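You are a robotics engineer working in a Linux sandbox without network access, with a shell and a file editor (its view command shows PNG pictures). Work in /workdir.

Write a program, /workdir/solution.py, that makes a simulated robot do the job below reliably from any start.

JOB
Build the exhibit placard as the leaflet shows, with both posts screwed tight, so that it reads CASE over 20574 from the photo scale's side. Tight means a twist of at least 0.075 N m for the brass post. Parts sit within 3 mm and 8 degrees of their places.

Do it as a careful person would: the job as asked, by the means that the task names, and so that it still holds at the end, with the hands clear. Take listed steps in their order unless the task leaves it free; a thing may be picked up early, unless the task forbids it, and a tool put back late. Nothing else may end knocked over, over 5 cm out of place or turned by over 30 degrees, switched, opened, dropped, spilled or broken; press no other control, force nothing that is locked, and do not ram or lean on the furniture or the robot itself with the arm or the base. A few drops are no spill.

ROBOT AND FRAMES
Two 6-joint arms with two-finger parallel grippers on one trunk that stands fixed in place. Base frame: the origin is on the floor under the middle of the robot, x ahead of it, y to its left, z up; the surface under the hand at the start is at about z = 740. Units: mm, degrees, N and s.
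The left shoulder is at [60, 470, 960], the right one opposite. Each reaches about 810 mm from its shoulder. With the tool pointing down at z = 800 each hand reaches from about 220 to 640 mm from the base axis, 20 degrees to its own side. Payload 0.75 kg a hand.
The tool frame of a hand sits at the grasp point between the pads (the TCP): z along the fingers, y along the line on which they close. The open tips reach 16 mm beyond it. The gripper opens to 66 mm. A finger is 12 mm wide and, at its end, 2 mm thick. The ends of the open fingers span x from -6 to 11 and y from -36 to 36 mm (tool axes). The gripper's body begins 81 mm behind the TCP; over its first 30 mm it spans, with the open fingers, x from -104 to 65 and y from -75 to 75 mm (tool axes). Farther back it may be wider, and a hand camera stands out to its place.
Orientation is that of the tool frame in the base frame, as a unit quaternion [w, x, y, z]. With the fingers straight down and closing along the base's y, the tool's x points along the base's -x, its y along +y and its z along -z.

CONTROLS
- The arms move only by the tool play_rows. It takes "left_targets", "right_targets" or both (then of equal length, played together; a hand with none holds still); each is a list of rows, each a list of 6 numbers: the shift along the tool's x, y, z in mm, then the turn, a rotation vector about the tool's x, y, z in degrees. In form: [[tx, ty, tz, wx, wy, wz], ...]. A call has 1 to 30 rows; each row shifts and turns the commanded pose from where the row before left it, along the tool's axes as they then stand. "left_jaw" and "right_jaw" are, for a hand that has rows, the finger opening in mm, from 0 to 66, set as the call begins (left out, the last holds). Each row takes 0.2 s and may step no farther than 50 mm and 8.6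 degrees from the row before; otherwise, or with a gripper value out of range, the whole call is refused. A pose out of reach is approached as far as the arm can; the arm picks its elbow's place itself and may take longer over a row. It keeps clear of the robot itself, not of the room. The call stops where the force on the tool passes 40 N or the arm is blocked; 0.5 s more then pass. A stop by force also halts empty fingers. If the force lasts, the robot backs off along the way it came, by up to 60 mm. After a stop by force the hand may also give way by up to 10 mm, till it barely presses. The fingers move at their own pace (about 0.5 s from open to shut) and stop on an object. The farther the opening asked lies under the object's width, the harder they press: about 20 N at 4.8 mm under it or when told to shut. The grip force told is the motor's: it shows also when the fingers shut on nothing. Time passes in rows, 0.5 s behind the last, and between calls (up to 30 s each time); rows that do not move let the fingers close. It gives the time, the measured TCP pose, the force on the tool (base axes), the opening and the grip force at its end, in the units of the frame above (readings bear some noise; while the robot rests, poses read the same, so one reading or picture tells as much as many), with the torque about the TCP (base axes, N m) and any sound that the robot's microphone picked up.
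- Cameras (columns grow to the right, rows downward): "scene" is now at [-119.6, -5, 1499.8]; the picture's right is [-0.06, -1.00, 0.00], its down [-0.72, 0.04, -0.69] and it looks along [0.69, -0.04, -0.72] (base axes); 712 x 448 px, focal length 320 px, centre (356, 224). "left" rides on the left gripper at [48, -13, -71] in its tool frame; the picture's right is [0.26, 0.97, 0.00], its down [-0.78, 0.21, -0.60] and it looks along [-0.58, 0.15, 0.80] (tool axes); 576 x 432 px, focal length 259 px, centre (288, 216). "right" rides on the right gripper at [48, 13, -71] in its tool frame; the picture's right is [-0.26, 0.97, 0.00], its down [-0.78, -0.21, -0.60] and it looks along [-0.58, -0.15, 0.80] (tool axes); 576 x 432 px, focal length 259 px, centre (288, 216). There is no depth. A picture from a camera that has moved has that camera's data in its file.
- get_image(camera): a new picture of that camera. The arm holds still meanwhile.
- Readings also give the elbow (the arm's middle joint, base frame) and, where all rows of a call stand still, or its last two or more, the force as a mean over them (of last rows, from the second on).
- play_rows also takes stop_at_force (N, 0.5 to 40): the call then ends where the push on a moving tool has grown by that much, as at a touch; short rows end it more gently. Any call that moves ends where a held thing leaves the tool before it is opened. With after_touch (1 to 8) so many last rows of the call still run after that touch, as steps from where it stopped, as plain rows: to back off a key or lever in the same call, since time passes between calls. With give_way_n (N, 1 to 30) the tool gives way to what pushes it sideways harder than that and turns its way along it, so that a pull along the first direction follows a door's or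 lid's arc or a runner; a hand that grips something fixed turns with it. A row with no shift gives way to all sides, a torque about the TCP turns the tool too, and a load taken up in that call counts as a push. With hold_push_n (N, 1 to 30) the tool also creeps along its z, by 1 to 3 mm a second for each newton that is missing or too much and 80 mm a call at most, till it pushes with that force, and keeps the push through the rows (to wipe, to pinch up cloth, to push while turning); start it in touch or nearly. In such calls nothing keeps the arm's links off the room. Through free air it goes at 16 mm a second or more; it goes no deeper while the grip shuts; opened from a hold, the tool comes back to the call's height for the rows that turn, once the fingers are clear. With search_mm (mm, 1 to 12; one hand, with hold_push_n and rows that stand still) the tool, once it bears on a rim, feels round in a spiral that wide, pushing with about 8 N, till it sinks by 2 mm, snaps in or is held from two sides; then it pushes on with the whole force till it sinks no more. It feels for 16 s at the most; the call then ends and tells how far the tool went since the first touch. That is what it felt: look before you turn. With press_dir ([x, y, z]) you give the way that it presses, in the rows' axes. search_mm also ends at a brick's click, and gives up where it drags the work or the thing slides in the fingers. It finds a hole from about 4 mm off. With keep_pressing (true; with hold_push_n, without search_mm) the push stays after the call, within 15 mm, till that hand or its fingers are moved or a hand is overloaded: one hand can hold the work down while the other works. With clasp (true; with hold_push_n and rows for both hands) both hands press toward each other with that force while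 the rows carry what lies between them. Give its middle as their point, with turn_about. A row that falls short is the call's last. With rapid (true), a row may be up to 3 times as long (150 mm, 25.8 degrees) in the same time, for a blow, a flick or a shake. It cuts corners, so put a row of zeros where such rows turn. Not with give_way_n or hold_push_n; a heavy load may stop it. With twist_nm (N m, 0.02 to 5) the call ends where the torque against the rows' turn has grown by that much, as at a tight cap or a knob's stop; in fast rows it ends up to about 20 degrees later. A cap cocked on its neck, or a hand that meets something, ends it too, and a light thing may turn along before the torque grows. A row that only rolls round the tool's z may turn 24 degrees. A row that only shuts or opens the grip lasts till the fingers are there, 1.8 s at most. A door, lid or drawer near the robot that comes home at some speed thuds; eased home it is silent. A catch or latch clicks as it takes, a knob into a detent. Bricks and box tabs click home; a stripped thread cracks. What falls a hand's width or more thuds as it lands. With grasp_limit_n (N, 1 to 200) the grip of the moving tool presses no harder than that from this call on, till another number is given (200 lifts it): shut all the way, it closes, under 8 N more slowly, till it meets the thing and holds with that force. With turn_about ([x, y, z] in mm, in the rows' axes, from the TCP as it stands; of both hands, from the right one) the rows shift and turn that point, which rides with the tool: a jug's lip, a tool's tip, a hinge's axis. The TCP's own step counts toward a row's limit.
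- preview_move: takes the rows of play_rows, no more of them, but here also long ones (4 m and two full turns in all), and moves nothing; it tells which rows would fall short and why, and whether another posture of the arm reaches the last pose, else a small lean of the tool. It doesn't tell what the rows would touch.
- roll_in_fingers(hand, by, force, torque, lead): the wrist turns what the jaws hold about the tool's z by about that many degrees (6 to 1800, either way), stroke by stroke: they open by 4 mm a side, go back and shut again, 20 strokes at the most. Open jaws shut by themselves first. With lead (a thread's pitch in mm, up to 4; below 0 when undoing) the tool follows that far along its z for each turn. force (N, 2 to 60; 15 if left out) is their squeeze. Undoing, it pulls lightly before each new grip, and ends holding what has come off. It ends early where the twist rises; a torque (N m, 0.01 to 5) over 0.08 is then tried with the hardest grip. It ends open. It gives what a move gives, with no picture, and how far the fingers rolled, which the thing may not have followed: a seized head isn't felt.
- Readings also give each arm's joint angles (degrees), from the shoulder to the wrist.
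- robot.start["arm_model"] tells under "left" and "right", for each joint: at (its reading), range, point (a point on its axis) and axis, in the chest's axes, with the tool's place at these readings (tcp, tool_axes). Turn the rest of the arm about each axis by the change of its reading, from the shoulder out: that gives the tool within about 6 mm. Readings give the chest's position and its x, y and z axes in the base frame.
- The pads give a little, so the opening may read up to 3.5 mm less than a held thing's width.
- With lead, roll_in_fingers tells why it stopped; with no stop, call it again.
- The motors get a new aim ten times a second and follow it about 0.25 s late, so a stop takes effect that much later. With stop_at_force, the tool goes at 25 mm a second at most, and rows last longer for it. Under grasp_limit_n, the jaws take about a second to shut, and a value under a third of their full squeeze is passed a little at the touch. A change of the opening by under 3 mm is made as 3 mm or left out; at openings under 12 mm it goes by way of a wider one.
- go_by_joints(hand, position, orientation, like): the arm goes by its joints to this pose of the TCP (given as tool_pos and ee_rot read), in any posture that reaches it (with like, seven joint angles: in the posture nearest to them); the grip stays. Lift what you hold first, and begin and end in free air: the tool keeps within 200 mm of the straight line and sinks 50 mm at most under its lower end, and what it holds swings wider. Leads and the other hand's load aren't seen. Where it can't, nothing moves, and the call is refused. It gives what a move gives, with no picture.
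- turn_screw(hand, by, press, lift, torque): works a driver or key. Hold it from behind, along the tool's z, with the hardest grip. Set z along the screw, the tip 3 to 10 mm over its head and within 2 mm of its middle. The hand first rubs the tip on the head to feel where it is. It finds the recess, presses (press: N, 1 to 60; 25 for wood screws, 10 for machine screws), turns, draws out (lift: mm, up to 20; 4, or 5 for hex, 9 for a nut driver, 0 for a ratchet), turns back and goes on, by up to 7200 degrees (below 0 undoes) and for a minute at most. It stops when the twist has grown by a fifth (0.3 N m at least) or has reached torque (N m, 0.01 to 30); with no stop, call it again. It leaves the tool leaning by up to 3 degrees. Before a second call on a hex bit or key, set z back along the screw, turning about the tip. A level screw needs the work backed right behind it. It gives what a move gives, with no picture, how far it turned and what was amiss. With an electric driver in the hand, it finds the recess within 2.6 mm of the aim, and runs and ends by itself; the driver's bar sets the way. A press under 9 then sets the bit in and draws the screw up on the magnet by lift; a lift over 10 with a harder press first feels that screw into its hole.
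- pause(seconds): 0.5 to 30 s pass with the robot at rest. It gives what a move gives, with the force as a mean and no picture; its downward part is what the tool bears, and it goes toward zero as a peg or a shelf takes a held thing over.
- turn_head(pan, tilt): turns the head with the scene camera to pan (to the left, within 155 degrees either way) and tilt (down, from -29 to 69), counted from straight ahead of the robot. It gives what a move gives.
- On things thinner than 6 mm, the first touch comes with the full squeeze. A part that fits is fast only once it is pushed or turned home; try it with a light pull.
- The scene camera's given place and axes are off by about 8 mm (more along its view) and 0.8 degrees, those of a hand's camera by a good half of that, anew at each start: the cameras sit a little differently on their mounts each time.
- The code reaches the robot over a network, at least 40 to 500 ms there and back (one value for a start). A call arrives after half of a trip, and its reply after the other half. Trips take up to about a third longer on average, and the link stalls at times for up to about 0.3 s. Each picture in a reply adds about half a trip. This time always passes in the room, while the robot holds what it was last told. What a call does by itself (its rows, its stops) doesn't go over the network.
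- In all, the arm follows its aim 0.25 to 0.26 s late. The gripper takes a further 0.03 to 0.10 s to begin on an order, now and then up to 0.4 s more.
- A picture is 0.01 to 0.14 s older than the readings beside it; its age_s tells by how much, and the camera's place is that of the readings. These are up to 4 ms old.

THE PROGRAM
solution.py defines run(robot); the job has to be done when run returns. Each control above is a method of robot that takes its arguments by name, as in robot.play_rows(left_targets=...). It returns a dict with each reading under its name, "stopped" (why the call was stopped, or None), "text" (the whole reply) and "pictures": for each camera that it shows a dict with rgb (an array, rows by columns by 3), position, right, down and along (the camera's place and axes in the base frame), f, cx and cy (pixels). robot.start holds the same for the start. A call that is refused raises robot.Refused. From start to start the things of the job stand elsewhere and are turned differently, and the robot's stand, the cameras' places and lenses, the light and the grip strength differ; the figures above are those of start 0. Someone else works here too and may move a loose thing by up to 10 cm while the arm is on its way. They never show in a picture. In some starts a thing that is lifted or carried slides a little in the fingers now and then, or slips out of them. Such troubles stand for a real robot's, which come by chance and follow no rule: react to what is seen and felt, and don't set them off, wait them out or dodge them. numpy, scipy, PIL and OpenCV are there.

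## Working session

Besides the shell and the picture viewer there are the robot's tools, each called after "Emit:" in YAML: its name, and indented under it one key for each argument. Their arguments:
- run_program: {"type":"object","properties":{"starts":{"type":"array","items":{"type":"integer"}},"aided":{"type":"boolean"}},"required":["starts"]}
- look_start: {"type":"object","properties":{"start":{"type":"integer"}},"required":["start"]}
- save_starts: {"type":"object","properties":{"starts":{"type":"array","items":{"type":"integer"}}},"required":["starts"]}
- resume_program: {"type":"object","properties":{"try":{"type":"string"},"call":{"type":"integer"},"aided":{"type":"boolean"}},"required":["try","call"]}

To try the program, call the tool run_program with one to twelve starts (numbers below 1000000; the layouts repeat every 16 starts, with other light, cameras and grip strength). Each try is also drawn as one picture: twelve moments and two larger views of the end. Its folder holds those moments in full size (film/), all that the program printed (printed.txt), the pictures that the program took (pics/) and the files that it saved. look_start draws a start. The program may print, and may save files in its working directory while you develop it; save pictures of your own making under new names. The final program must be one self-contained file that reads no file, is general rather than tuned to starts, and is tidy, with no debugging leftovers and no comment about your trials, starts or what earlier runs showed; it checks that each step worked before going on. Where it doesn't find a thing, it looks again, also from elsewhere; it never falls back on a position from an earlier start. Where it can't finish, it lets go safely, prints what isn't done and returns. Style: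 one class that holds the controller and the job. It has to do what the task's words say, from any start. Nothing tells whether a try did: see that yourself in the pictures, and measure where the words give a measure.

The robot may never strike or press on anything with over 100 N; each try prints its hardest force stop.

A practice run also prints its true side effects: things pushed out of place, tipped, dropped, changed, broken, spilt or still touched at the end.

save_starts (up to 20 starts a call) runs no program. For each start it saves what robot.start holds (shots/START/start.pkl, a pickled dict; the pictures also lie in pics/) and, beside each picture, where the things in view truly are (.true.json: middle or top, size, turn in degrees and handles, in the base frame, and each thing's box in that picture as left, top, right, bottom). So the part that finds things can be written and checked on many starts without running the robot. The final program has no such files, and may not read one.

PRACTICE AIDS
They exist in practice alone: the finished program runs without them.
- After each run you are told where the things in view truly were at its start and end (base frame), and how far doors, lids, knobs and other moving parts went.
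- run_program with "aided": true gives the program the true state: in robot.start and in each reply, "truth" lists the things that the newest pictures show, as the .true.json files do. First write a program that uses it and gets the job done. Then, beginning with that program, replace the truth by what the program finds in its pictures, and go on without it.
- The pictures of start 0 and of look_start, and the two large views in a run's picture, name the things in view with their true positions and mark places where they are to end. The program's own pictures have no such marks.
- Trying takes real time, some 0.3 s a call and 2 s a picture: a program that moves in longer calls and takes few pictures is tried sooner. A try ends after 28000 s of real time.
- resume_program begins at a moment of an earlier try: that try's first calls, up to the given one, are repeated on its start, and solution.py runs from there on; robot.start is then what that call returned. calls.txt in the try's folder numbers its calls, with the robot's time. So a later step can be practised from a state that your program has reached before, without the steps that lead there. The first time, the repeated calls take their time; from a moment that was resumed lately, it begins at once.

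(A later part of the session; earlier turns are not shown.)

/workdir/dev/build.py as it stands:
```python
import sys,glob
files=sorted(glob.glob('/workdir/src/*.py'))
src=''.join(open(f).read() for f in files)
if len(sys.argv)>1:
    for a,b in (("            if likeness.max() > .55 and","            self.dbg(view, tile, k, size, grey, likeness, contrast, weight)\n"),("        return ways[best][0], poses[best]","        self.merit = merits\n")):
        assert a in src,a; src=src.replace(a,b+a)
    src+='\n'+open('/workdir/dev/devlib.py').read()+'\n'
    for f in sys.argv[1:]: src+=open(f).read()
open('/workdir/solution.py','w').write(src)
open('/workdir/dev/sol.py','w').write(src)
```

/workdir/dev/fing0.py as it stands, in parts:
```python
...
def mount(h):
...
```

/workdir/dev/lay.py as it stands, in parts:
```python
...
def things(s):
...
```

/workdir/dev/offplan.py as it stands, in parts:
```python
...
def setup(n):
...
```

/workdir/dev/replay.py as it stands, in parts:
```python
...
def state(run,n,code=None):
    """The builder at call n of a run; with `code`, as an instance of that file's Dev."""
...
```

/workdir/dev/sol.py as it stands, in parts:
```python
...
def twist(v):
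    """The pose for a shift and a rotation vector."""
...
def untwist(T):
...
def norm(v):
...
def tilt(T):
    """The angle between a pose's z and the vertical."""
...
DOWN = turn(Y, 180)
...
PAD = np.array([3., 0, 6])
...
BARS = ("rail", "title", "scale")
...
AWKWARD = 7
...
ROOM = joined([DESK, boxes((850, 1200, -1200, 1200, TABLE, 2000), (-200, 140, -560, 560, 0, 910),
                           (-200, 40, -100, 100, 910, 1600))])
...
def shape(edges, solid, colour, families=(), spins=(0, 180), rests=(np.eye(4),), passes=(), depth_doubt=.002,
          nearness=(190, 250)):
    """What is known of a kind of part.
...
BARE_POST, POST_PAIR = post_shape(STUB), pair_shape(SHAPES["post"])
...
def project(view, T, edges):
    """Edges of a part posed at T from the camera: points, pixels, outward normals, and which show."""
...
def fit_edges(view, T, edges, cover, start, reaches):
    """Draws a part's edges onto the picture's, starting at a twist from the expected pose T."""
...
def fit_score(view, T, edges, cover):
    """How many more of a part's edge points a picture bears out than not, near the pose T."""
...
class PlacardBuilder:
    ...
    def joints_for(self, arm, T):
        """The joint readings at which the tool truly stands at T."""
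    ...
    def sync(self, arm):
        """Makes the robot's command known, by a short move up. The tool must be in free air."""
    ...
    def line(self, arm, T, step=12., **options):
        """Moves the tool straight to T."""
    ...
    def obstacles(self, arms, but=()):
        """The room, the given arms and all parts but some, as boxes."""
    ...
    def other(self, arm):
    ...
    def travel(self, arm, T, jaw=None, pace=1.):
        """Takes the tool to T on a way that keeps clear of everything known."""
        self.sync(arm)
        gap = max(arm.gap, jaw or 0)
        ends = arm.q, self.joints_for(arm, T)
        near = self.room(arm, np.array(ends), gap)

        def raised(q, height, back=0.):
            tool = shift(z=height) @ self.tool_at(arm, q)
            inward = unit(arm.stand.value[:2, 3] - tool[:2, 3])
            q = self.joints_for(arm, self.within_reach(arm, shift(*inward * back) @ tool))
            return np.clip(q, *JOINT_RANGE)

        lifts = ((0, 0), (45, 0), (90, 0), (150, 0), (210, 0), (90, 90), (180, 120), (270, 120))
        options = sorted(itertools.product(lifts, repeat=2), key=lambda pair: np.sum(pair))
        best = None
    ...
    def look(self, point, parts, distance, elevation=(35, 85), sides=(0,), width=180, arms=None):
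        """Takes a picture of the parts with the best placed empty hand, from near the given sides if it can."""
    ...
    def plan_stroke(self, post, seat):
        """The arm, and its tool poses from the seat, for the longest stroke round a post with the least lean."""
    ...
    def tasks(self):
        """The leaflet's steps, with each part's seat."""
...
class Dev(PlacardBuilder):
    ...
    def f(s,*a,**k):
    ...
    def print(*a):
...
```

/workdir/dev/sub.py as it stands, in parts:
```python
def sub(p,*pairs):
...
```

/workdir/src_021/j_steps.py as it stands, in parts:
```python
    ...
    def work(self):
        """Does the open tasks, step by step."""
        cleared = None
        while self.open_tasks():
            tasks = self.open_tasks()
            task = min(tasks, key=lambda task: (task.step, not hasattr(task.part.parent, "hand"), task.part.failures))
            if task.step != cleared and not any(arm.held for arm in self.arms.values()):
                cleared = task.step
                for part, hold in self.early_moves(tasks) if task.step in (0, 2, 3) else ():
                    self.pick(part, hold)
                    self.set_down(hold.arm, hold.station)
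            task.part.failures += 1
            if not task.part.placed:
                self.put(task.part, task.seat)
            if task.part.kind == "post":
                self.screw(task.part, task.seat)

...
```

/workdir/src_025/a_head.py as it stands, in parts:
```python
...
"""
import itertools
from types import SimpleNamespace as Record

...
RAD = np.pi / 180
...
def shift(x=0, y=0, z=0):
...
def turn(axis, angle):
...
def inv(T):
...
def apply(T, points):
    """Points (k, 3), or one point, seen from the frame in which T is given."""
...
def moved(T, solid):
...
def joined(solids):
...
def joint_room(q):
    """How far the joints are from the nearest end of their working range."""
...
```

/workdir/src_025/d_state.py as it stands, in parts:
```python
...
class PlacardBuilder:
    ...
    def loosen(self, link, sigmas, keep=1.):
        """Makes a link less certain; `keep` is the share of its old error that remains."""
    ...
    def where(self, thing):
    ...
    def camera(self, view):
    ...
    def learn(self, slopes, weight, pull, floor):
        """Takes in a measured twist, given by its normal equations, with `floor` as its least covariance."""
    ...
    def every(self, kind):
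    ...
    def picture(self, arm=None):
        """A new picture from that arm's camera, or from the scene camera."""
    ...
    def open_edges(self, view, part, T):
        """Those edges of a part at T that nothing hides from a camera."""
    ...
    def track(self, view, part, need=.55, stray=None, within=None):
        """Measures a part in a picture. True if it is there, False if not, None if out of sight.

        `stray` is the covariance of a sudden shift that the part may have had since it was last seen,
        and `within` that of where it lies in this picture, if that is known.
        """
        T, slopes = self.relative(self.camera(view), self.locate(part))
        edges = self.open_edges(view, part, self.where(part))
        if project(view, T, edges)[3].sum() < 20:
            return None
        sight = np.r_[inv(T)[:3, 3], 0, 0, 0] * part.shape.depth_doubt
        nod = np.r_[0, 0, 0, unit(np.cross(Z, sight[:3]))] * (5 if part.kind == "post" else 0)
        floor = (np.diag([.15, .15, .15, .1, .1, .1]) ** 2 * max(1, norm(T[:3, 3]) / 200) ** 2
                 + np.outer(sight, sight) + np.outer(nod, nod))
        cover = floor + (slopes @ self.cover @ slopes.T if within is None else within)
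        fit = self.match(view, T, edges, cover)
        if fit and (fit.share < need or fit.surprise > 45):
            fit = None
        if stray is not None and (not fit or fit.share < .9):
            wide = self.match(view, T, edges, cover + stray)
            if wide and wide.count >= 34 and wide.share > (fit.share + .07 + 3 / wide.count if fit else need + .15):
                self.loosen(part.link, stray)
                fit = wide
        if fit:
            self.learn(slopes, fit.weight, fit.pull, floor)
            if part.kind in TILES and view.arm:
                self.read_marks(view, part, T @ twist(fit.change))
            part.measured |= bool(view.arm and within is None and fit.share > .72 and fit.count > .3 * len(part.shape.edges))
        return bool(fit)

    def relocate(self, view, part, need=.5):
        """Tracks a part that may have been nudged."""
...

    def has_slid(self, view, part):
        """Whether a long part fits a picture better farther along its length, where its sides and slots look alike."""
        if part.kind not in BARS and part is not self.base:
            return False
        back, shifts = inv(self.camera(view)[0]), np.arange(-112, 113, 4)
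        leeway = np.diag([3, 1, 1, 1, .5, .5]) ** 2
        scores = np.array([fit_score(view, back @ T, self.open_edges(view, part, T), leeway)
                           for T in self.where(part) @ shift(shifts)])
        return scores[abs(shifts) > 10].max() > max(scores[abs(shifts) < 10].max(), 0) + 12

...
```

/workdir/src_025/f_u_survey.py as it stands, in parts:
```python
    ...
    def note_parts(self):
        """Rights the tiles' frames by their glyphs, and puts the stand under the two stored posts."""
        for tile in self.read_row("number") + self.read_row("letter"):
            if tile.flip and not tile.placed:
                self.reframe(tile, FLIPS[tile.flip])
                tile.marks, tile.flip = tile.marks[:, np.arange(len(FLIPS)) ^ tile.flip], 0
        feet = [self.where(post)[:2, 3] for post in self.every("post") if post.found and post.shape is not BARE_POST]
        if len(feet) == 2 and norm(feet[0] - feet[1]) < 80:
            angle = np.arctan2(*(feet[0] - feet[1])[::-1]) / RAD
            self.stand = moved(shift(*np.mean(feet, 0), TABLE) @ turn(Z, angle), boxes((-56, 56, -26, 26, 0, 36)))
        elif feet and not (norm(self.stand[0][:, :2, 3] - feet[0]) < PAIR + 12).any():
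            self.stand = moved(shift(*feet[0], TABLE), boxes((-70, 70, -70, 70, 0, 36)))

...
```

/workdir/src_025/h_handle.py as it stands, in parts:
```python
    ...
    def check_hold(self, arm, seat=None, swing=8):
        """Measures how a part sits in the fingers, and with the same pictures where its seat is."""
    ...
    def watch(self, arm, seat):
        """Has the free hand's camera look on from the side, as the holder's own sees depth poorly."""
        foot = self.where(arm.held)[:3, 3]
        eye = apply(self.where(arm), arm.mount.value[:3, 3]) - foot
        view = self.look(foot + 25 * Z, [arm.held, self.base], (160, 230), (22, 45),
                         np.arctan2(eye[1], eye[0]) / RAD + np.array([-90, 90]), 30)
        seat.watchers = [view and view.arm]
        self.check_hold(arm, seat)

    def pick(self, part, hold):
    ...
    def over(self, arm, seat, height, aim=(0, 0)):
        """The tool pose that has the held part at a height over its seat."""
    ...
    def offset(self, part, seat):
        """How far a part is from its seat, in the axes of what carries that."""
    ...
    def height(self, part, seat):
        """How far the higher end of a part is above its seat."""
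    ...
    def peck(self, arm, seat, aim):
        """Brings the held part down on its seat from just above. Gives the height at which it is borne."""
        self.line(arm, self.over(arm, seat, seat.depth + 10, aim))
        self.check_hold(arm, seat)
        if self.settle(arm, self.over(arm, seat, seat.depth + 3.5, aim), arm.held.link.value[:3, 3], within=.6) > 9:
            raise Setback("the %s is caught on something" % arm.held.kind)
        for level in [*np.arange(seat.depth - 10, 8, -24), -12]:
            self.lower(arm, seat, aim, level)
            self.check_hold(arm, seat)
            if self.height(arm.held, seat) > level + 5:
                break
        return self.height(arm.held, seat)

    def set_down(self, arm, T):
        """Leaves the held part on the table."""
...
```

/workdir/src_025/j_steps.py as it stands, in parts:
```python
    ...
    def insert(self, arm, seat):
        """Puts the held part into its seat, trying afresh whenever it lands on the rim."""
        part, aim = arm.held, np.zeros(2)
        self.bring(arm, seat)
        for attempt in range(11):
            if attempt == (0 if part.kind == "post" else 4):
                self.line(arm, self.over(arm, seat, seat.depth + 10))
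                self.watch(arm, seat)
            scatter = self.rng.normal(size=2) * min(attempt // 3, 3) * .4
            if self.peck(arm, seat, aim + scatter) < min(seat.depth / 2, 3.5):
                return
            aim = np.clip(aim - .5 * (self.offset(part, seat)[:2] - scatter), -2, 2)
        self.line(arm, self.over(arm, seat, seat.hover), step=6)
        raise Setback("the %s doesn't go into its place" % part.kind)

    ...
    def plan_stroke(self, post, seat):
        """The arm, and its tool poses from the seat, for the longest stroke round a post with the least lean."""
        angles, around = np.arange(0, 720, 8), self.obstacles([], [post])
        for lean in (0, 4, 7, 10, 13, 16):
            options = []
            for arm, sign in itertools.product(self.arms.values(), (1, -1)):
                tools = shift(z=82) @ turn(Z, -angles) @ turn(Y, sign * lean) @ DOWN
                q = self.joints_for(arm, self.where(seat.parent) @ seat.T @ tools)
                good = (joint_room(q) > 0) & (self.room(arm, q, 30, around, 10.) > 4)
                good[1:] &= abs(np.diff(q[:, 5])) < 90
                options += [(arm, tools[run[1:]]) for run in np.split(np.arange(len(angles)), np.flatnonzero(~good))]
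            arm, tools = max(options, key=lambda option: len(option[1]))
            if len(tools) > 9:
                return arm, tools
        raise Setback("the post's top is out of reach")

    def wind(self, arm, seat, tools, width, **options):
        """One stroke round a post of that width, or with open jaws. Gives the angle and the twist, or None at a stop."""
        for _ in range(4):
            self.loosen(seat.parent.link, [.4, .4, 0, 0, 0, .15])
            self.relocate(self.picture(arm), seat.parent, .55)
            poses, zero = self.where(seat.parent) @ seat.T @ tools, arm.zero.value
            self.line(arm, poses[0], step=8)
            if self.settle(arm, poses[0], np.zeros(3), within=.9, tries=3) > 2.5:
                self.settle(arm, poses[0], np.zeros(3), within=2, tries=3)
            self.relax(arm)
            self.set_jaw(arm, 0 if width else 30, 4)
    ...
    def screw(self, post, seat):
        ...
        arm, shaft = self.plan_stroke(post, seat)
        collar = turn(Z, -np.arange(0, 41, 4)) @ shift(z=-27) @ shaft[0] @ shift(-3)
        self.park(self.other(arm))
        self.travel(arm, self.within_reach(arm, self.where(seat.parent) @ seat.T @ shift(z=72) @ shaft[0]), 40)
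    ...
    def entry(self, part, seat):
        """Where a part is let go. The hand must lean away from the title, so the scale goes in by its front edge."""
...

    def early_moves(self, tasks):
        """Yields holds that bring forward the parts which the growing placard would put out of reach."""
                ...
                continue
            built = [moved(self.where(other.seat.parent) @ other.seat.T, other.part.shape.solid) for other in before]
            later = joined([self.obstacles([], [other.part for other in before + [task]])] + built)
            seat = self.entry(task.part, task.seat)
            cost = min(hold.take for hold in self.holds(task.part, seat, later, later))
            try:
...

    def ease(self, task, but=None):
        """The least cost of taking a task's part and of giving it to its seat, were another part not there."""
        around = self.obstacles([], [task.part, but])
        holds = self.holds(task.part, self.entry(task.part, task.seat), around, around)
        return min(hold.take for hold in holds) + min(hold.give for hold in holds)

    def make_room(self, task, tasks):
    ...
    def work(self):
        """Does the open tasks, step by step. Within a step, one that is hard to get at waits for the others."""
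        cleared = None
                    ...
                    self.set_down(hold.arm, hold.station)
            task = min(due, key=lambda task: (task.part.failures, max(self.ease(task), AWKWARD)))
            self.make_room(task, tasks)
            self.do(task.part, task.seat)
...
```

View /workdir/v/a.png

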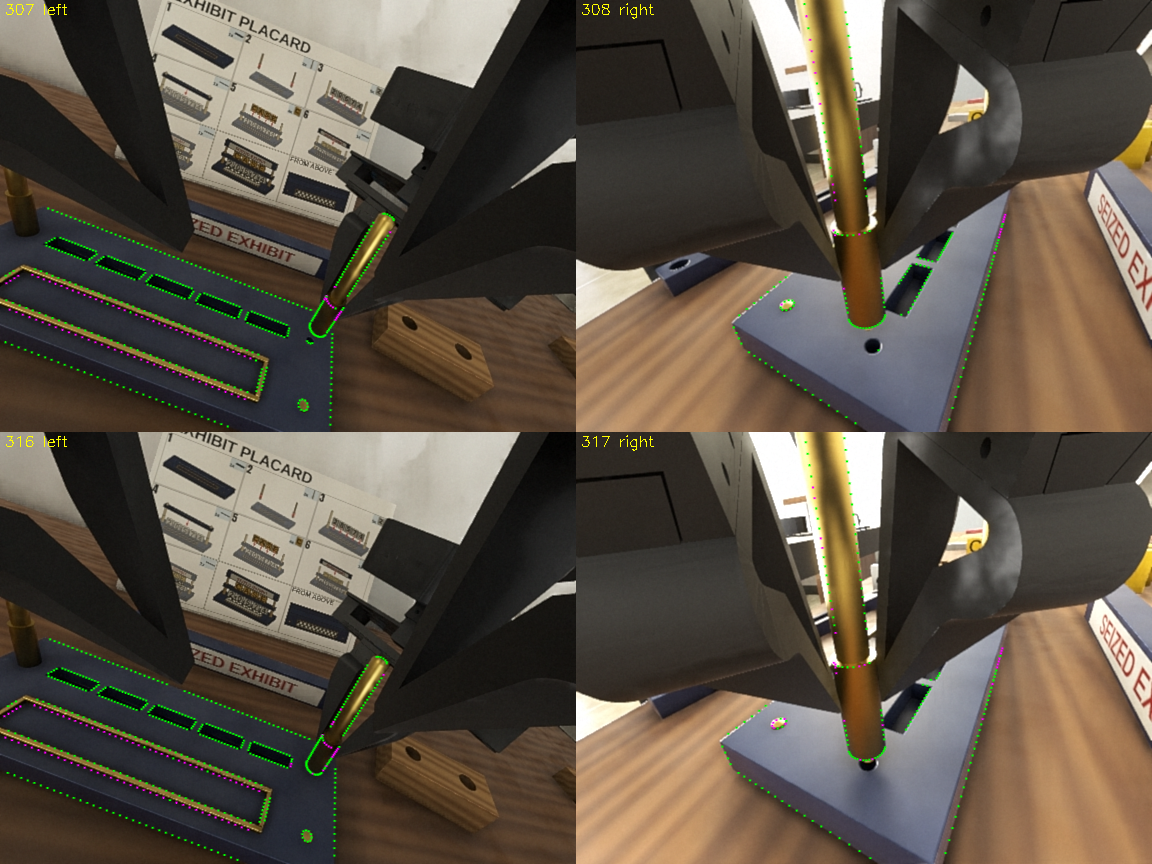

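```bash
cd /workdir && cat dev/sub.py && python3 - <<'EOF'
import sys; sys.path.insert(0,'dev')
from sub import *
sub('src/a_head.py',("import itertools\n","import functools\nimport itertools\n"))
sub('src/f_u_survey.py',
("""        feet = [self.where(post)[:2, 3] for post in self.every("post") if post.found and post.shape is not BARE_POST]
""","""        feet = [self.where(post)[:2, 3] for post in self.every("post")
                if post.found and post.shape is not BARE_POST and (post.measured or not self.upset)]
"""))
sub('src/d_state.py',
("""        if fit:
            self.learn(slopes, fit.weight, fit.pull, floor)
""","""        if fit:
            # The hand that holds the title sees it end on, and can't tell how it lies lengthwise.
            blind = 20 * bool(view.arm and view.arm is part.parent and part.kind == "title")
            self.learn(slopes, fit.weight, fit.pull, floor + np.diag([blind, 0, 0, 0, 0, 0]) ** 2)
"""),
('''    def has_slid(self, view, part):
        """Whether a long part fits a picture better farther along its length, where its sides and slots look alike."""
        if part.kind not in BARS and part is not self.base:
            return False
        back, shifts = inv(self.camera(view)[0]), np.arange(-112, 113, 4)
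        leeway = np.diag([3, 1, 1, 1, .5, .5]) ** 2
        scores = np.array([fit_score(view, back @ T, self.open_edges(view, part, T), leeway)
                           for T in self.where(part) @ shift(shifts)])
        return''','''    def lengthwise(self, view, part, shifts):
        """How well a long part fits a picture at some shifts along its length, in which its sides look alike."""
        back, leeway = inv(self.camera(view)[0]), np.diag([3, 1, 1, 1, .5, .5]) ** 2
        return np.array([fit_score(view, back @ T, self.open_edges(view, part, T), leeway)
                         for T in self.where(part) @ shift(shifts)])

    def has_slid(self, view, part):
        """Whether a long part fits a picture better farther along its length."""
        if part.kind not in BARS and part is not self.base:
            return False
        shifts = np.arange(-112, 113, 4)
        scores = self.lengthwise(view, part, shifts)
        return'''))
sub('src/h_handle.py',
('''        foot = self.where(arm.held)[:3, 3]
        eye = apply(self.where(arm), arm.mount.value[:3, 3]) - foot
        view = self.look(foot + 25 * Z, [arm.held, self.base], (160, 230), (22, 45),
                         np.arctan2(eye[1], eye[0]) / RAD + np.array([-90, 90]), 30)
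        seat.watchers = [view and view.arm]
        self.check_hold(arm, seat)
''','''        part, foot = arm.held, self.where(arm.held)[:3, 3]
        eye = apply(self.where(arm), arm.mount.value[:3, 3]) - foot
        view = self.look(foot + 25 * Z, [part, self.base], (160, 230), (22, 45),
                         np.arctan2(eye[1], eye[0]) / RAD + np.array([-90, 90]), 30)
        seat.watchers = [view and view.arm]
        self.check_hold(arm, seat)
        if view and part.kind == "title":
            shifts = np.arange(-20, 21, 2)
            slid = shifts[(self.lengthwise(view, part, shifts) - abs(shifts) / 5).argmax()]
            part.link.value = part.link.value @ shift(slid)
            self.loosen(part.link, [3, 0, 0, 0, 0, 0])
'''),
('''        return self.height(arm.held, seat)

    def set_down''','''        if arm.held.kind == "title" and self.offset(arm.held, seat)[2] < seat.depth - 5:
            self.coax(arm, seat)
        return self.height(arm.held, seat)

    def coax(self, arm, seat):
        """Swings a title that is on one post only, till it drops onto both. Lifted, it could cant and stick."""
        for swing in (0, 1.5, -1.5, 3, -3, 4.5, -4.5):
            if self.height(arm.held, seat) > 3.5:
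                self.line(arm, self.over(arm, seat, self.offset(arm.held, seat)[2] - 2, (0, swing)), step=1, free=False)
                self.lower(arm, seat, (0, swing), -12)
                self.check_hold(arm, seat)

    def set_down'''))
sub('src/j_steps.py',
('''            if attempt == (0 if part.kind == "post" else 4):
''','''            if attempt % 4 == 0 and (attempt or part.kind in ("post", "title")):
'''),
('''            if self.peck(arm, seat, aim + scatter) < min(seat.depth / 2, 3.5):
''','''            if self.peck(arm, seat, aim + scatter) < {"post": 1 + attempt / 10, "scale": 2}.get(part.kind, 3.5):
'''),
('''        for lean in (0, 4, 7, 10, 13, 16):
''','''        for bend, lean in itertools.product((37, 0), (0, 4, 7, 10, 13, 16)):
'''),
('''                good = (joint_room(q) > 0) & (self.room''','''                good = (joint_room(q) > 0) & (q[:, 2] > bend) & (self.room'''),
('''        """The arm, and its tool poses from the seat, for the longest stroke round a post with the least lean."""
''','''        """The arm, and its tool poses from the seat, for the longest stroke round a post with the least lean.

        An arm that is nearly straight sways, so the elbow stays bent if it can.
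        """
'''),
('''        for _ in range(4):
            self.loosen(seat.parent.link, [.4, .4, 0, 0, 0, .15])
            self.relocate(self.picture(arm), seat.parent, .55)
            poses, zero = self.where(seat.parent) @ seat.T @ tools, arm.zero.value
''','''        self.sync(arm)
        for lower in (0, 2, 4, 4):
            self.loosen(seat.parent.link, [.4, .4, 0, 0, 0, .15])
            self.relocate(self.picture(arm), seat.parent, .55)
            poses, zero = self.where(seat.parent) @ seat.T @ shift(z=-lower) @ tools, arm.zero.value
'''),
('''        collar = turn(Z, -np.arange(0, 41, 4)) @ shift(z=-27) @ shaft[0] @ shift(-3)
''','''        collar = turn(Z, np.arange(20, -21, -4)) @ shift(z=-39.5) @ shaft[len(shaft) // 2] @ shift(-3.5, 0, -12)
'''),
('''            built = [moved(self.where(other.seat.parent) @ other.seat.T, other.part.shape.solid) for other in before]
            later = joined([self.obstacles([], [other.part for other in before + [task]])] + built)
            seat = self.entry(task.part, task.seat)
''','''            later, seat = self.foreseen(task, before), self.entry(task.part, task.seat)
'''),
('''    def early_moves(self, tasks):''','''    def foreseen(self, task, before=(), but=None):
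        """A task's obstacles as they will be once some others are done, and were another part not there."""
        built = [moved(self.where(other.seat.parent) @ other.seat.T, other.part.shape.solid) for other in before]
        return joined([self.obstacles([], [task.part, but] + [other.part for other in before])] + built)

    def early_moves(self, tasks):'''),
('''    def ease(self, task, but=None):
        """The least cost of taking a task's part and of giving it to its seat, were another part not there."""
        around = self.obstacles([], [task.part, but])
        holds = self.holds(task.part, self.entry(task.part, task.seat), around, around)
        return min(hold.take for hold in holds) + min(hold.give for hold in holds)
''','''    def ease(self, task, before=(), but=None):
        """The least cost of taking a task's part and of giving it to its seat."""
        around = self.foreseen(task, before, but)
        holds = self.holds(task.part, self.entry(task.part, task.seat), around, around)
        return np.min([(hold.take, hold.give) for hold in holds], axis=0, initial=30).sum()

    def choose(self, due):
        """The task to do first, in the order in which the parts are least in one another's way."""
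        cost = functools.cache(lambda i, before: self.ease(due[i], [due[k] for k in before]))

        def total(order):
            return 4 * due[order[0]].part.failures + sum(cost(i, frozenset(order[:n])) for n, i in enumerate(order))

        return due[min(itertools.permutations(range(len(due))), key=total)[0]]
'''),
('''            task = min(due, key=lambda task: (task.part.failures, max(self.ease(task), AWKWARD)))
''','''            task = self.choose(due)
'''),
('''        """Does the open tasks, step by step. Within a step, one that is hard to get at waits for the others."""''','''        """Does the open tasks, step by step."""'''))
EOF
python3 dev/build.py dev/e12.py; cat dev/offplan.py
```

```text
def sub(p,*pairs):
    p='/workdir/'+p; s=open(p).read()
    for a,b in pairs:
        assert a in s,(p,a); s=s.replace(a,b)
    open(p,'w').write(s)
def cut(p,a,b,new):
    p='/workdir/'+p; s=open(p).read(); i=s.index(a); j=s.index(b,i) if b else len(s); open(p,'w').write(s[:i]+new+s[j:])
# runs work() without the robot: python3 dev/offplan.py [n ...]; n>=16 reshuffles layout n%16
import sys,pickle,time,os; os.environ['OMP_NUM_THREADS']=os.environ['OPENBLAS_NUM_THREADS']='1'; sys.path.insert(0,'/workdir/dev')
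from sol import *
from lay import things
from multiprocessing import Pool
class Fake:
    Refused=Exception
    def __init__(s,st): s.start=st
class Off(Dev):
    def __deepcopy__(s,memo):
        import copy; c=Off.__new__(Off); memo[id(s)]=c
        for sh in [*SHAPES.values(),BARE_POST,s.robot,s.reading]: memo[id(sh)]=sh
        c.__dict__.update(copy.deepcopy(s.__dict__,memo)); return c
    out=None
    def plan(s,part,seat,*a,**k):
        h=PlacardBuilder.plan(s,part,seat,*a,**k); lean=np.degrees(np.arctan2(h.grip[2,0],-h.grip[2,2]))
        s.txt+=('!' if 'avoid' in k else '?' if k else '')+'%s:%s%d%+.0f/%.0f'%(part.kind[0],h.arm.hand[0].upper(),h.width,lean,norm(untwist(inv(h.grip)@h.approach)[3:]))
        s.txt+='(%.1f,%.1f) '%(h.take,h.give) if h.station is None else '(%.1f)'%h.take+('^' if h.aloft else '>')+('%.0f'%tilt(h.station) if tilt(h.station)>5 else '')
        s.worst=max(s.worst,h.take+(h.give if h.station is None else 0)+9*bool(k)); return h
    def pick(s,part,h):
        for a in s.arms.values(): a.held=None
        s.attach(part,h.arm,inv(h.grip),[1]*6); h.arm.gap=h.arm.width=h.width; h.arm.held=part
    def travel(s,arm,T,*a,**k): arm.q=s.joints_for(arm,T)
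    def check_hold(s,*a): pass
    def check_row(s,*a): pass
    def set_down(s,arm,T): s.attach(arm.held,None,T,[1]*6); arm.held=None
    def do(s,part,seat):
        arm=s.fetch(part,s.entry(part,seat)); arm.held=None; s.attach(part,seat.parent,seat.T@shift(z=-4*(part.kind=='post')),[1]*6); part.placed=True; part.twist=1
        if part.kind=='post': s.plan_stroke(part,seat)
        s.out.append(s.txt if s.worst>5.5 or s.verbose else part.kind[0]+'>' if '>' in s.txt or '^' in s.txt else ''); s.txt=''; s.worst=0
def setup(n):
    b=Off(Fake(pickle.load(open(f'/workdir/shots/{n%16}/start.pkl','rb')))); b.from_truth(things(n%16)); rng=np.random.default_rng(n); b.out=[]; b.txt=''; b.worst=0; b.verbose=False
    y0=b.where(b.base)[1,3]; b.kits=moved(shift(y=y0),KITS); b.area=WORK_AREA+[0,y0]
    if n>=16:
        dx,dy=rng.uniform(-20,20),rng.uniform(-100,85)-y0; b.kits=moved(shift(y=dy),b.kits)
        for p in b.parts: p.link.value=shift(dx,dy)@p.link.value
        pool=[(t['centre'][0],t['centre'][1]-[u for u in things(m) if u['name']=='placard base'][0]['centre'][1]) for m in range(16) for t in things(m) if t['name'].endswith('r tile')]
        tiles=[p for p in b.parts if p.kind in TILES]
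        for t in tiles: t.found=False
        for t in tiles:
            while True:
                x,y=pool[rng.integers(len(pool))]+rng.normal(size=2)*15; T=shift(x,y+y0+dy,TABLE)@turn(Z,rng.uniform(0,360))
                if clearance((T@t.shape.solid[0])[None],t.shape.solid[1],b.part_solids())[0]>14: break
            t.found=True; t.link.value=T
    for k in TILES:
        for t,i in zip(b.every(k),rng.permutation(len(TEXT[k]))): t.marks=np.zeros((len(TEXT[k]),4)); t.marks[i,0]=1
    L=b.every('leaflet')[0]; L.found=True; b.attach(L,None,shift(695,b.where(b.base)[1,3],TABLE)@turn(Z,-90),[1]*6)
    b.note_parts(); return b
def one(n):
    b=setup(n); t0=time.process_time()
    try: b.work()
    except Setback as e: b.out.append(b.txt+' FAIL '+str(e))
    return '%d %s cpu %.0f'%(n,' '.join(filter(None,b.out)),time.process_time()-t0)
if __name__=='__main__':
    for r in Pool(os.cpu_count()).imap(one,list(map(int,sys.argv[1:])) or range(16)): print(r,flush=True)
```

```bash
cd /workdir && cat > /tmp/d2.py <<'EOF'
import sys; sys.path.insert(0,'/workdir/dev')
from offplan import *
for n,dx in [(4,0),(4,10),(4,20),(10,0),(10,15),(1,0),(7,0),(3,0),(12,0)]:
    b=setup(n)
    for p in b.parts: p.link.value=shift(dx)@p.link.value
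    out=[]
    for t in b.tasks()[:2]:
        arm,shaft=b.plan_stroke(t.part,t.seat)
        collar = turn(Z, np.arange(20, -21, -4)) @ shift(z=-39.5) @ shaft[len(shaft) // 2] @ shift(-3.5, 0, -12)
        W=b.where(b.base)@t.seat.T; q=b.joints_for(arm,W@shaft); qc=b.joints_for(arm,W@collar)
        out.append('%s n%d lean %.0f %+.0f q3 %.0f collar q3 %.0f room %.0f'%(arm.hand,len(shaft),tilt(shaft[0]@DOWN),np.sign(shaft[0][2,0]),q[:,2].min(),qc[:,2].min(),joint_room(qc).min()))
    print(n,dx,b.where(b.base)[:2,3].round(),out)
EOF
python3 /tmp/d2.py; time python3 dev/offplan.py 4 10 20 36 26 42
```

```text
4 0 [527.  56.] ['left n41 lean 0 -1 q3 50 collar q3 50 room 14', 'right n10 lean 13 -1 q3 38 collar q3 45 room 11']
4 10 [537.  56.] ['left n41 lean 0 -1 q3 45 collar q3 45 room 11', 'right n10 lean 16 -1 q3 38 collar q3 46 room 11']
4 20 [547.  56.] ['left n41 lean 0 -1 q3 39 collar q3 39 room 8', 'right n10 lean 16 -1 q3 31 collar q3 41 room 8']
10 0 [496.  85.] ['left n42 lean 0 -1 q3 73 collar q3 73 room 26', 'right n12 lean 16 -1 q3 37 collar q3 49 room 12']
10 15 [511.  85.] ['left n42 lean 0 -1 q3 68 collar q3 68 room 23', 'right n11 lean 16 -1 q3 30 collar q3 42 room 9']
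1 0 [474.  52.] ['left n42 lean 0 -1 q3 74 collar q3 74 room 26', 'right n21 lean 4 -1 q3 38 collar q3 46 room 12']
7 0 [448.  -9.] ['left n41 lean 0 -1 q3 62 collar q3 62 room 20', 'right n42 lean 0 -1 q3 73 collar q3 73 room 26']
3 0 [439. -28.] ['left n41 lean 0 -1 q3 64 collar q3 64 room 21', 'right n41 lean 0 -1 q3 76 collar q3 76 room 27']
12 0 [438. -40.] ['left n42 lean 0 -1 q3 61 collar q3 61 room 19', 'right n42 lean 0 -1 q3 79 collar q3 79 room 29']
4 ?t:L22+14/12(7.0)>p:R16-30/0(1.7,0.4)  p> n:L12-0/0(0.0)>n:L12-60/0(3.1,3.9)  n:L12-0/0(0.0)>n:R12-60/0(3.1,3.9)  l> cpu 22
10 ?l:L40-30/13(3.0)>?t:R22-28/12(6.7)>p:R16-30/0(1.7,0.4)  p> ?t:R22-28/12(6.4)>n:L12-0/0(0.2)>n:L12-40/0(0.8,1.2)  ?t:R22-28/12(6.4)>r:L24-21/0(1.4,0.2)  ?t:R22-28/12(6.4)>l:L12+30/0(0.9,1.7)  t:R22-28/12(6.4)>t:L22-21/0(0.2,0.3)  cpu 28
20 p> n:L40-30/13(4.2,2.2)  n:L12-10/13(1.0)>n:L12-60/0(3.1,3.9)  n> n:L12-0/0(0.0)>n:L12-0/0(0.0)>n:L12-0/0(0.0)>n:R12-60/0(3.1,3.9)  l> l> l>  FAIL no grip on the title can be reached cpu 32
36 p> n:L12-0/0(0.3)>n:L12-60/0(3.2,4.0)  n> n> n:L40-30/0(2.0)>n:R12-60/0(3.1,3.9)  l> l> l>  FAIL no grip on the title can be reached cpu 26
26 ?n:L40-45/0(3.3)>?n:L40-55/13(8.6)>p:R16-40/0(2.0,1.7)  ?n:L40-55/13(8.6)>n:L12-0/0(0.0)>n:R12-50/0(1.2,2.7)  n:L40-55/13(8.6)>n:R12-20/0(0.2,0.4)  n> n> l> l> l> cpu 34
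42 ?n:L40-30/0(1.9)>p:R16-30/0(1.7,0.5)  p> n:L40+30/0(4.0,2.6)  n:R12-30/0(4.3)>n:L12-60/0(3.2,3.9)  n> n> n:R12-60/0(3.1,4.7)  l> l> l> t:R22-35/6(4.3,1.7)  cpu 31
real	1m28.241s
user	2m51.135s
sys	0m2.095s
```

```bash
cd /workdir && time python3 dev/replay.py 025_start74 1147 > /dev/null; cat > /tmp/d3.py <<'EOF'
import sys; sys.path.insert(0,'/workdir/dev')
from replay import *
m,b=state('025_start74',1147)
globals().update({k:v for k,v in m.__dict__.items() if not k.startswith('__')})
t=b.every('title')[0]; v=b.arms['right'].view
sh=np.arange(-20,21,2); print(dict(zip(sh.tolist(),b.lengthwise(v,t,sh).tolist())))
EOF
python3 /tmp/d3.py
```

```text
{-20: 133, -18: 132, -16: 134, -14: 136, -12: 140, -10: 139, -8: 141, -6: 193, -4: 191, -2: 192, 0: 186, 2: 184, 4: 187, 6: 185, 8: 184, 10: 184, 12: 180, 14: 148, 16: 149, 18: 149, 20: 141}
real	1m50.286s
user	1m53.436s
sys	0m2.067s
```

```bash
cd /workdir && cat > /tmp/d3.py <<'EOF'
import sys; sys.path.insert(0,'/workdir/dev')
from replay import *
m,b=state('025_start74',1147)
globals().update({k:v for k,v in m.__dict__.items() if not k.startswith('__')})
t=b.every('title')[0]; v=b.arms['right'].view
back=inv(b.camera(v)[0]); ims=[]
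for lee in ([3,1,1,1,.5,.5],[2,2,2,1,1,1]):
  for s in range(-8,17,2):
    T=b.where(t)@shift(s); E=b.open_edges(v,t,T); f=fit_edges(v,back@T,E,np.diag(lee)**2,np.zeros(6),(4,3,2))
    sh=project(v,back@T@twist(f.change),E)[3]
    print(s,f.count,len(f.agrees),f.change.round(1), (f.agrees[abs(E[sh][:,3])<.5].sum(),(abs(E[sh][:,3])<.5).sum()) if sh.sum()==len(f.agrees) else '')
    if s in(-4,8) and lee[0]==3:
        im=cv2.resize(v.image[:,:,::-1].astype(np.uint8),None,fx=1.6,fy=1.6)
        for u,i in zip((f.uv+.5)*1.6-.5,f.agrees): cv2.circle(im,tuple(np.round(u*8).astype(int).tolist()),8,(0,255,0) if i else (255,0,255),-1,cv2.LINE_AA,3)
        ims.append(im[::-1,::-1][260:])
cv2.imwrite('/workdir/v/a.png',np.vstack(ims))
EOF
python3 /tmp/d3.py
```

```text
-8 176 211 [0.  0.  0.1 0.1 0.4 0.4] (np.int64(0), np.int64(23))
-6 200 207 [ 7.   0.5 -0.4 -0.   0.1  0.1] (np.int64(16), np.int64(19))
-4 199 207 [ 5.7  0.4 -0.3  0.   0.2  0.2] (np.int64(16), np.int64(19))
-2 200 208 [ 4.4  0.3 -0.2  0.1  0.3  0.3] (np.int64(16), np.int64(19))
0 196 206 [ 3.   0.2 -0.1  0.1  0.3  0.4] 
2 194 204 [1.5 0.1 0.  0.1 0.4 0.4] (np.int64(16), np.int64(19))
4 197 207 [0.1 0.  0.1 0.1 0.4 0.5] (np.int64(16), np.int64(19))
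6 195 205 [-1.5 -0.   0.2  0.2  0.5  0.5] (np.int64(16), np.int64(19))
8 193 202 [-0.5 -0.7  0.8  0.4  0.7  0.8] (np.int64(18), np.int64(18))
10 194 204 [-4.5 -0.3  0.4  0.2  0.6  0.6] (np.int64(16), np.int64(18))
12 191 202 [-5.6 -0.4  0.5  0.3  0.6  0.7] (np.int64(16), np.int64(18))
14 174 200 [-0.1  0.1  0.   0.2  0.4  0.4] (np.int64(0), np.int64(17))
16 174 199 [-0.   0.1  0.   0.2  0.4  0.4] 
-8 174 209 [ 0.  -0.2  0.2  0.   0.7  0.8] (np.int64(0), np.int64(22))
-6 197 209 [ 3.6  1.2 -1.  -0.2 -0.1 -0.2] (np.int64(14), np.int64(20))
-4 198 206 [ 3.4  1.  -0.8 -0.1  0.1  0. ] (np.int64(16), np.int64(19))
-2 200 208 [ 3.1  0.7 -0.6 -0.1  0.2  0.2] (np.int64(16), np.int64(19))
0 197 207 [ 2.4  0.5 -0.4 -0.   0.4  0.4] (np.int64(16), np.int64(19))
2 192 204 [ 1.7  0.3 -0.2  0.   0.5  0.6] (np.int64(16), np.int64(19))
4 195 207 [ 0.7  0.1 -0.   0.   0.6  0.7] (np.int64(16), np.int64(19))
6 194 203 [-0.2 -0.1  0.2  0.1  0.7  0.9] (np.int64(16), np.int64(18))
8 195 201 [-0.2 -0.5  0.5  0.2  0.9  1.1] (np.int64(18), np.int64(18))
10 195 201 [-2.1 -0.5  0.5  0.2  1.   1.1] (np.int64(18), np.int64(18))
12 193 200 [-2.9 -0.7  0.7  0.2  1.1  1.3] 
14 175 199 [ 0.  -0.   0.1  0.1  0.8  0.9] 
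16 172 199 [-0.   0.   0.1  0.1  0.8  0.9] (np.int64(0), np.int64(17))
```

View /workdir/v/a.png

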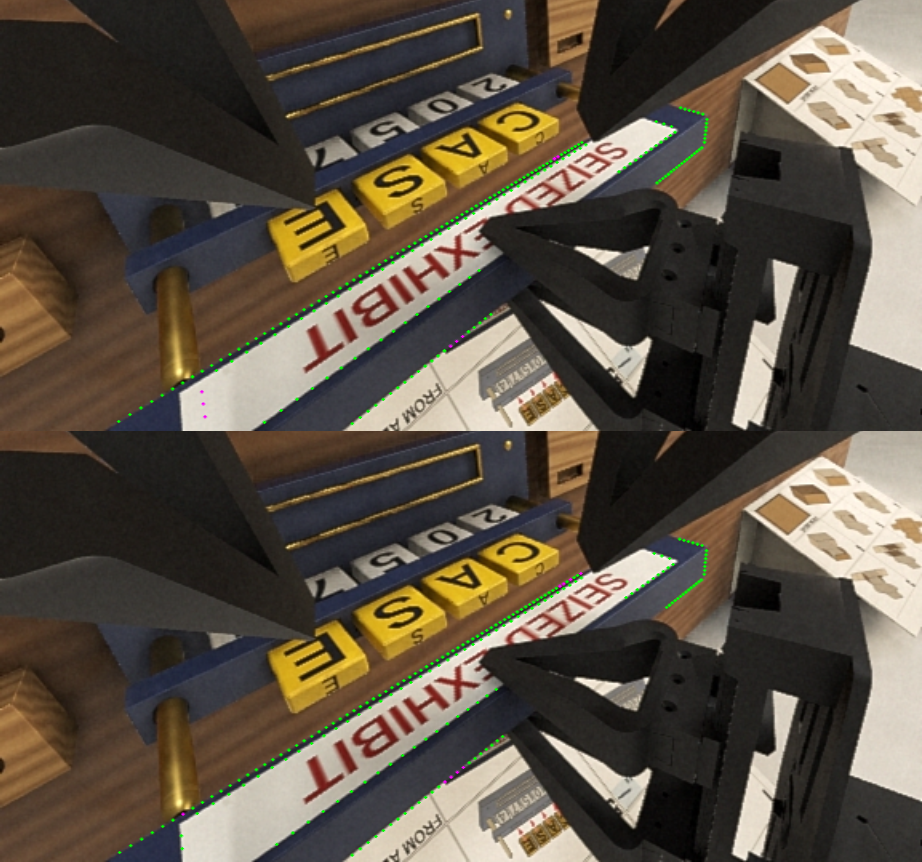

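```bash
cd /workdir && python3 - <<'EOF'
import sys; sys.path.insert(0,'dev')
from sub import *
sub('src/h_handle.py',
('''        view = self.look(foot + 25 * Z, [part, self.base], (160, 230), (22, 45),
                         np.arctan2(eye[1], eye[0]) / RAD + np.array([-90, 90]), 30)
''','''        distance, width = ((230, 300), 15) if part.kind in BARS else ((160, 230), 30)
        view = self.look(foot + 25 * Z, [part, self.base], distance, (22, 45),
                         np.arctan2(eye[1], eye[0]) / RAD + np.array([-90, 90]), width)
'''))
EOF
python3 dev/build.py dev/e12.py; cat > /tmp/d2.py <<'EOF'
import sys; sys.path.insert(0,'/workdir/dev')
from offplan import *
for n in range(16):
    T={t['name']:t for t in things(n)}
    print(n,*['%s %s %s'%(k.split()[-1],np.round(T[k]['centre'][:2]).astype(int),T[k]['yaw']) for k in('placard base','title bar','leaflet') if k in T])
for n in (20,36):
    b=setup(n); print(n,[(p.kind,b.where(p)[:2,3].round()) for p in b.parts[:4]])
EOF
python3 /tmp/d2.py
```

```text
0 base [445 -22] -96.0 bar [580 -52] -94.0
1 base [474  52] -87.0 bar [565  70] -90.0
2 base [445  65] -91.0 bar [ 574 -262] -96.0
3 base [439 -28] -89.0 bar [581 -40] 89.0
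4 base [527  56] -92.0 bar [631 130] -90.0
5 base [454  48] -90.0 bar [569  62] -100.0
6 base [443 -56] -84.0 bar [ 606 -189] 103.0
7 base [448  -9] -94.0 bar [559 -10] -91.0
8 base [418  63] -81.0 bar [613 -69] -88.0
9 base [459 -38] -89.0 bar [615 -53] 88.0
10 base [496  85] -88.0 bar [ 637 -137] -86.0
11 base [436  19] -92.0 bar [556  33] 84.0
12 base [438 -40] -89.0 bar [559 -68] -82.0
13 base [432 -36] -87.0 bar [585 -59] -94.0
14 base [429 -71] -91.0 bar [521 -77] -88.0
15 base [ 459 -105] -95.0 bar [582 -96] 91.0
20 [('base', array([518., -15.])), ('rail', array([328., -24.])), ('title', array([622.,  59.])), ('leaflet', array([695., -15.]))]
36 [('base', array([514., -26.])), ('rail', array([324., -35.])), ('title', array([618.,  48.])), ('leaflet', array([695., -26.]))]
```

```bash
cd /workdir && cat > /tmp/d2.py <<'EOF'
import sys; sys.path.insert(0,'/workdir/dev')
from offplan import *
for n in (9,8,20,36):
    b=setup(n); t=[t for t in b.tasks() if t.part.kind=='title'][0]; p=t.part
    for name,around in (('all',b.foreseen(t)),('room',ROOM),('no leaflet',b.foreseen(t,but=b.every('leaflet')[0])),('no base',b.foreseen(t,but=b.base))):
        H=b.holds(p,b.entry(p,t.seat),around,around); h=min(H,key=lambda h:h.take)
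        print(n,name,'%.1f'%h.take,h.arm.hand,apply(h.grip,PAD).round(),'lean %.0f off %.0f'%(np.degrees(np.arctan2(h.grip[2,0],-h.grip[2,2])),norm(untwist(inv(h.grip)@h.approach)[3:])))
EOF
python3 /tmp/d2.py; grep -h "ADOPT s leaflet" runs/025_start*/notes.txt | cut -c1-70;  grep -h "ADOPT s title" runs/025_start*/notes.txt | cut -c1-70
```

```text
9 all 6.8 right [-22.   0.  25.] lean -35 off 12
9 room 6.8 right [-22.   0.  25.] lean -35 off 12
9 no leaflet 6.8 right [-22.   0.  25.] lean -35 off 12
9 no base 6.8 right [-22.   0.  25.] lean -35 off 12
8 all 6.6 right [22.  0. 25.] lean -35 off 12
8 room 6.6 right [22.  0. 25.] lean -35 off 12
8 no leaflet 6.6 right [22.  0. 25.] lean -35 off 12
8 no base 6.6 right [22.  0. 25.] lean -35 off 12
20 all inf left [-22.   0.  25.] lean -35 off 0
20 room 9.0 left [-36.   0.  25.] lean -35 off 12
20 no leaflet inf left [-22.   0.  25.] lean -35 off 0
20 no base 11.8 left [-22.   0.  25.] lean -35 off 20
36 all inf left [-22.   0.  25.] lean -35 off 0
36 room 9.2 left [-36.   0.  25.] lean -42 off 12
36 no leaflet inf left [-22.   0.  25.] lean -35 off 0
36 no base 11.9 left [-22.   0.  25.] lean -35 off 20
22 ADOPT s leaflet 3 True [714. -42. 740.] -86 0  [0.79] share 0.84
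22 ADOPT s leaflet 3 True [677. 108. 740.] -96 0  [0.79] share 0.94
22 ADOPT s leaflet 3 True [714.  62. 740.] -90 0  [0.8] share 0.82
22 ADOPT s leaflet 3 True [ 711. -100.  740.] -90 0  [0.74] share 0.77
22 ADOPT s leaflet 3 True [719.  36. 740.] -94 0  [0.78] share 0.81
22 ADOPT s leaflet 3 True [690.  -8. 740.] -84 0  [0.82] share 0.81
22 ADOPT s leaflet 3 True [685. -17. 740.] -86 0  [0.83] share 0.81
22 ADOPT s leaflet 3 True [688. -59. 740.] -91 0  [0.79] share 0.86
22 ADOPT s leaflet 3 True [684.  61. 740.] -81 0  [0.76] share 0.80
22 ADOPT s leaflet 3 True [661.  -7. 740.] -90 0  [0.73] share 0.76
22 ADOPT s leaflet 3 True [698. 124. 740.] -87 0  [0.81] share 0.79
22 ADOPT s leaflet 3 True [717. -43. 740.] -84 0  [0.78] share 0.82
22 ADOPT s title 2 True [591. -58. 740.] -93 0  [0.89] share 1.00
22 ADOPT s title 2 True [561.  64. 740.] -90 0  [0.73] share 0.88
22 ADOPT s title 2 True [ 590. -276.  740.] -97 0  [0.82] share 0.98
22 ADOPT s title 2 True [595. -41. 740.] -90 0  [0.86] share 0.96
519 ADOPT s title 2 True [585. -36. 740.] -90 0  [0.89 0.8 ] share 1.0
22 ADOPT s title 2 True [647. 119. 740.] -92 0  [0.84] share 0.98
22 ADOPT s title 2 True [576.  67. 740.] -101 0  [0.9] share 1.00
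22 ADOPT s title 2 True [ 607. -202.  740.] -77 0  [0.91] share 0.99
22 ADOPT s title 2 True [548.  11. 740.] -92 0  [0.91] share 0.98
22 ADOPT s title 2 True [615. -57. 740.] -89 0  [0.91] share 1.00
22 ADOPT s title 2 True [604. -60. 740.] -92 0  [0.88] share 0.96
22 ADOPT s title 2 True [ 650. -142.  740.] -87 0  [0.83] share 0.98
1242 ADOPT s title 2 True [581. 206. 740.] 85 0  [0.54 0.49] share 0.8
1307 ADOPT s title 2 True [575. 204. 740.] 85 0  [0.6 0.5] share 0.87
1355 ADOPT s title 2 True [579. 205. 740.] 87 0  [0.63 0.52] share 0.7
22 ADOPT s title 2 True [569.  41. 740.] -95 0  [0.87] share 0.99
```

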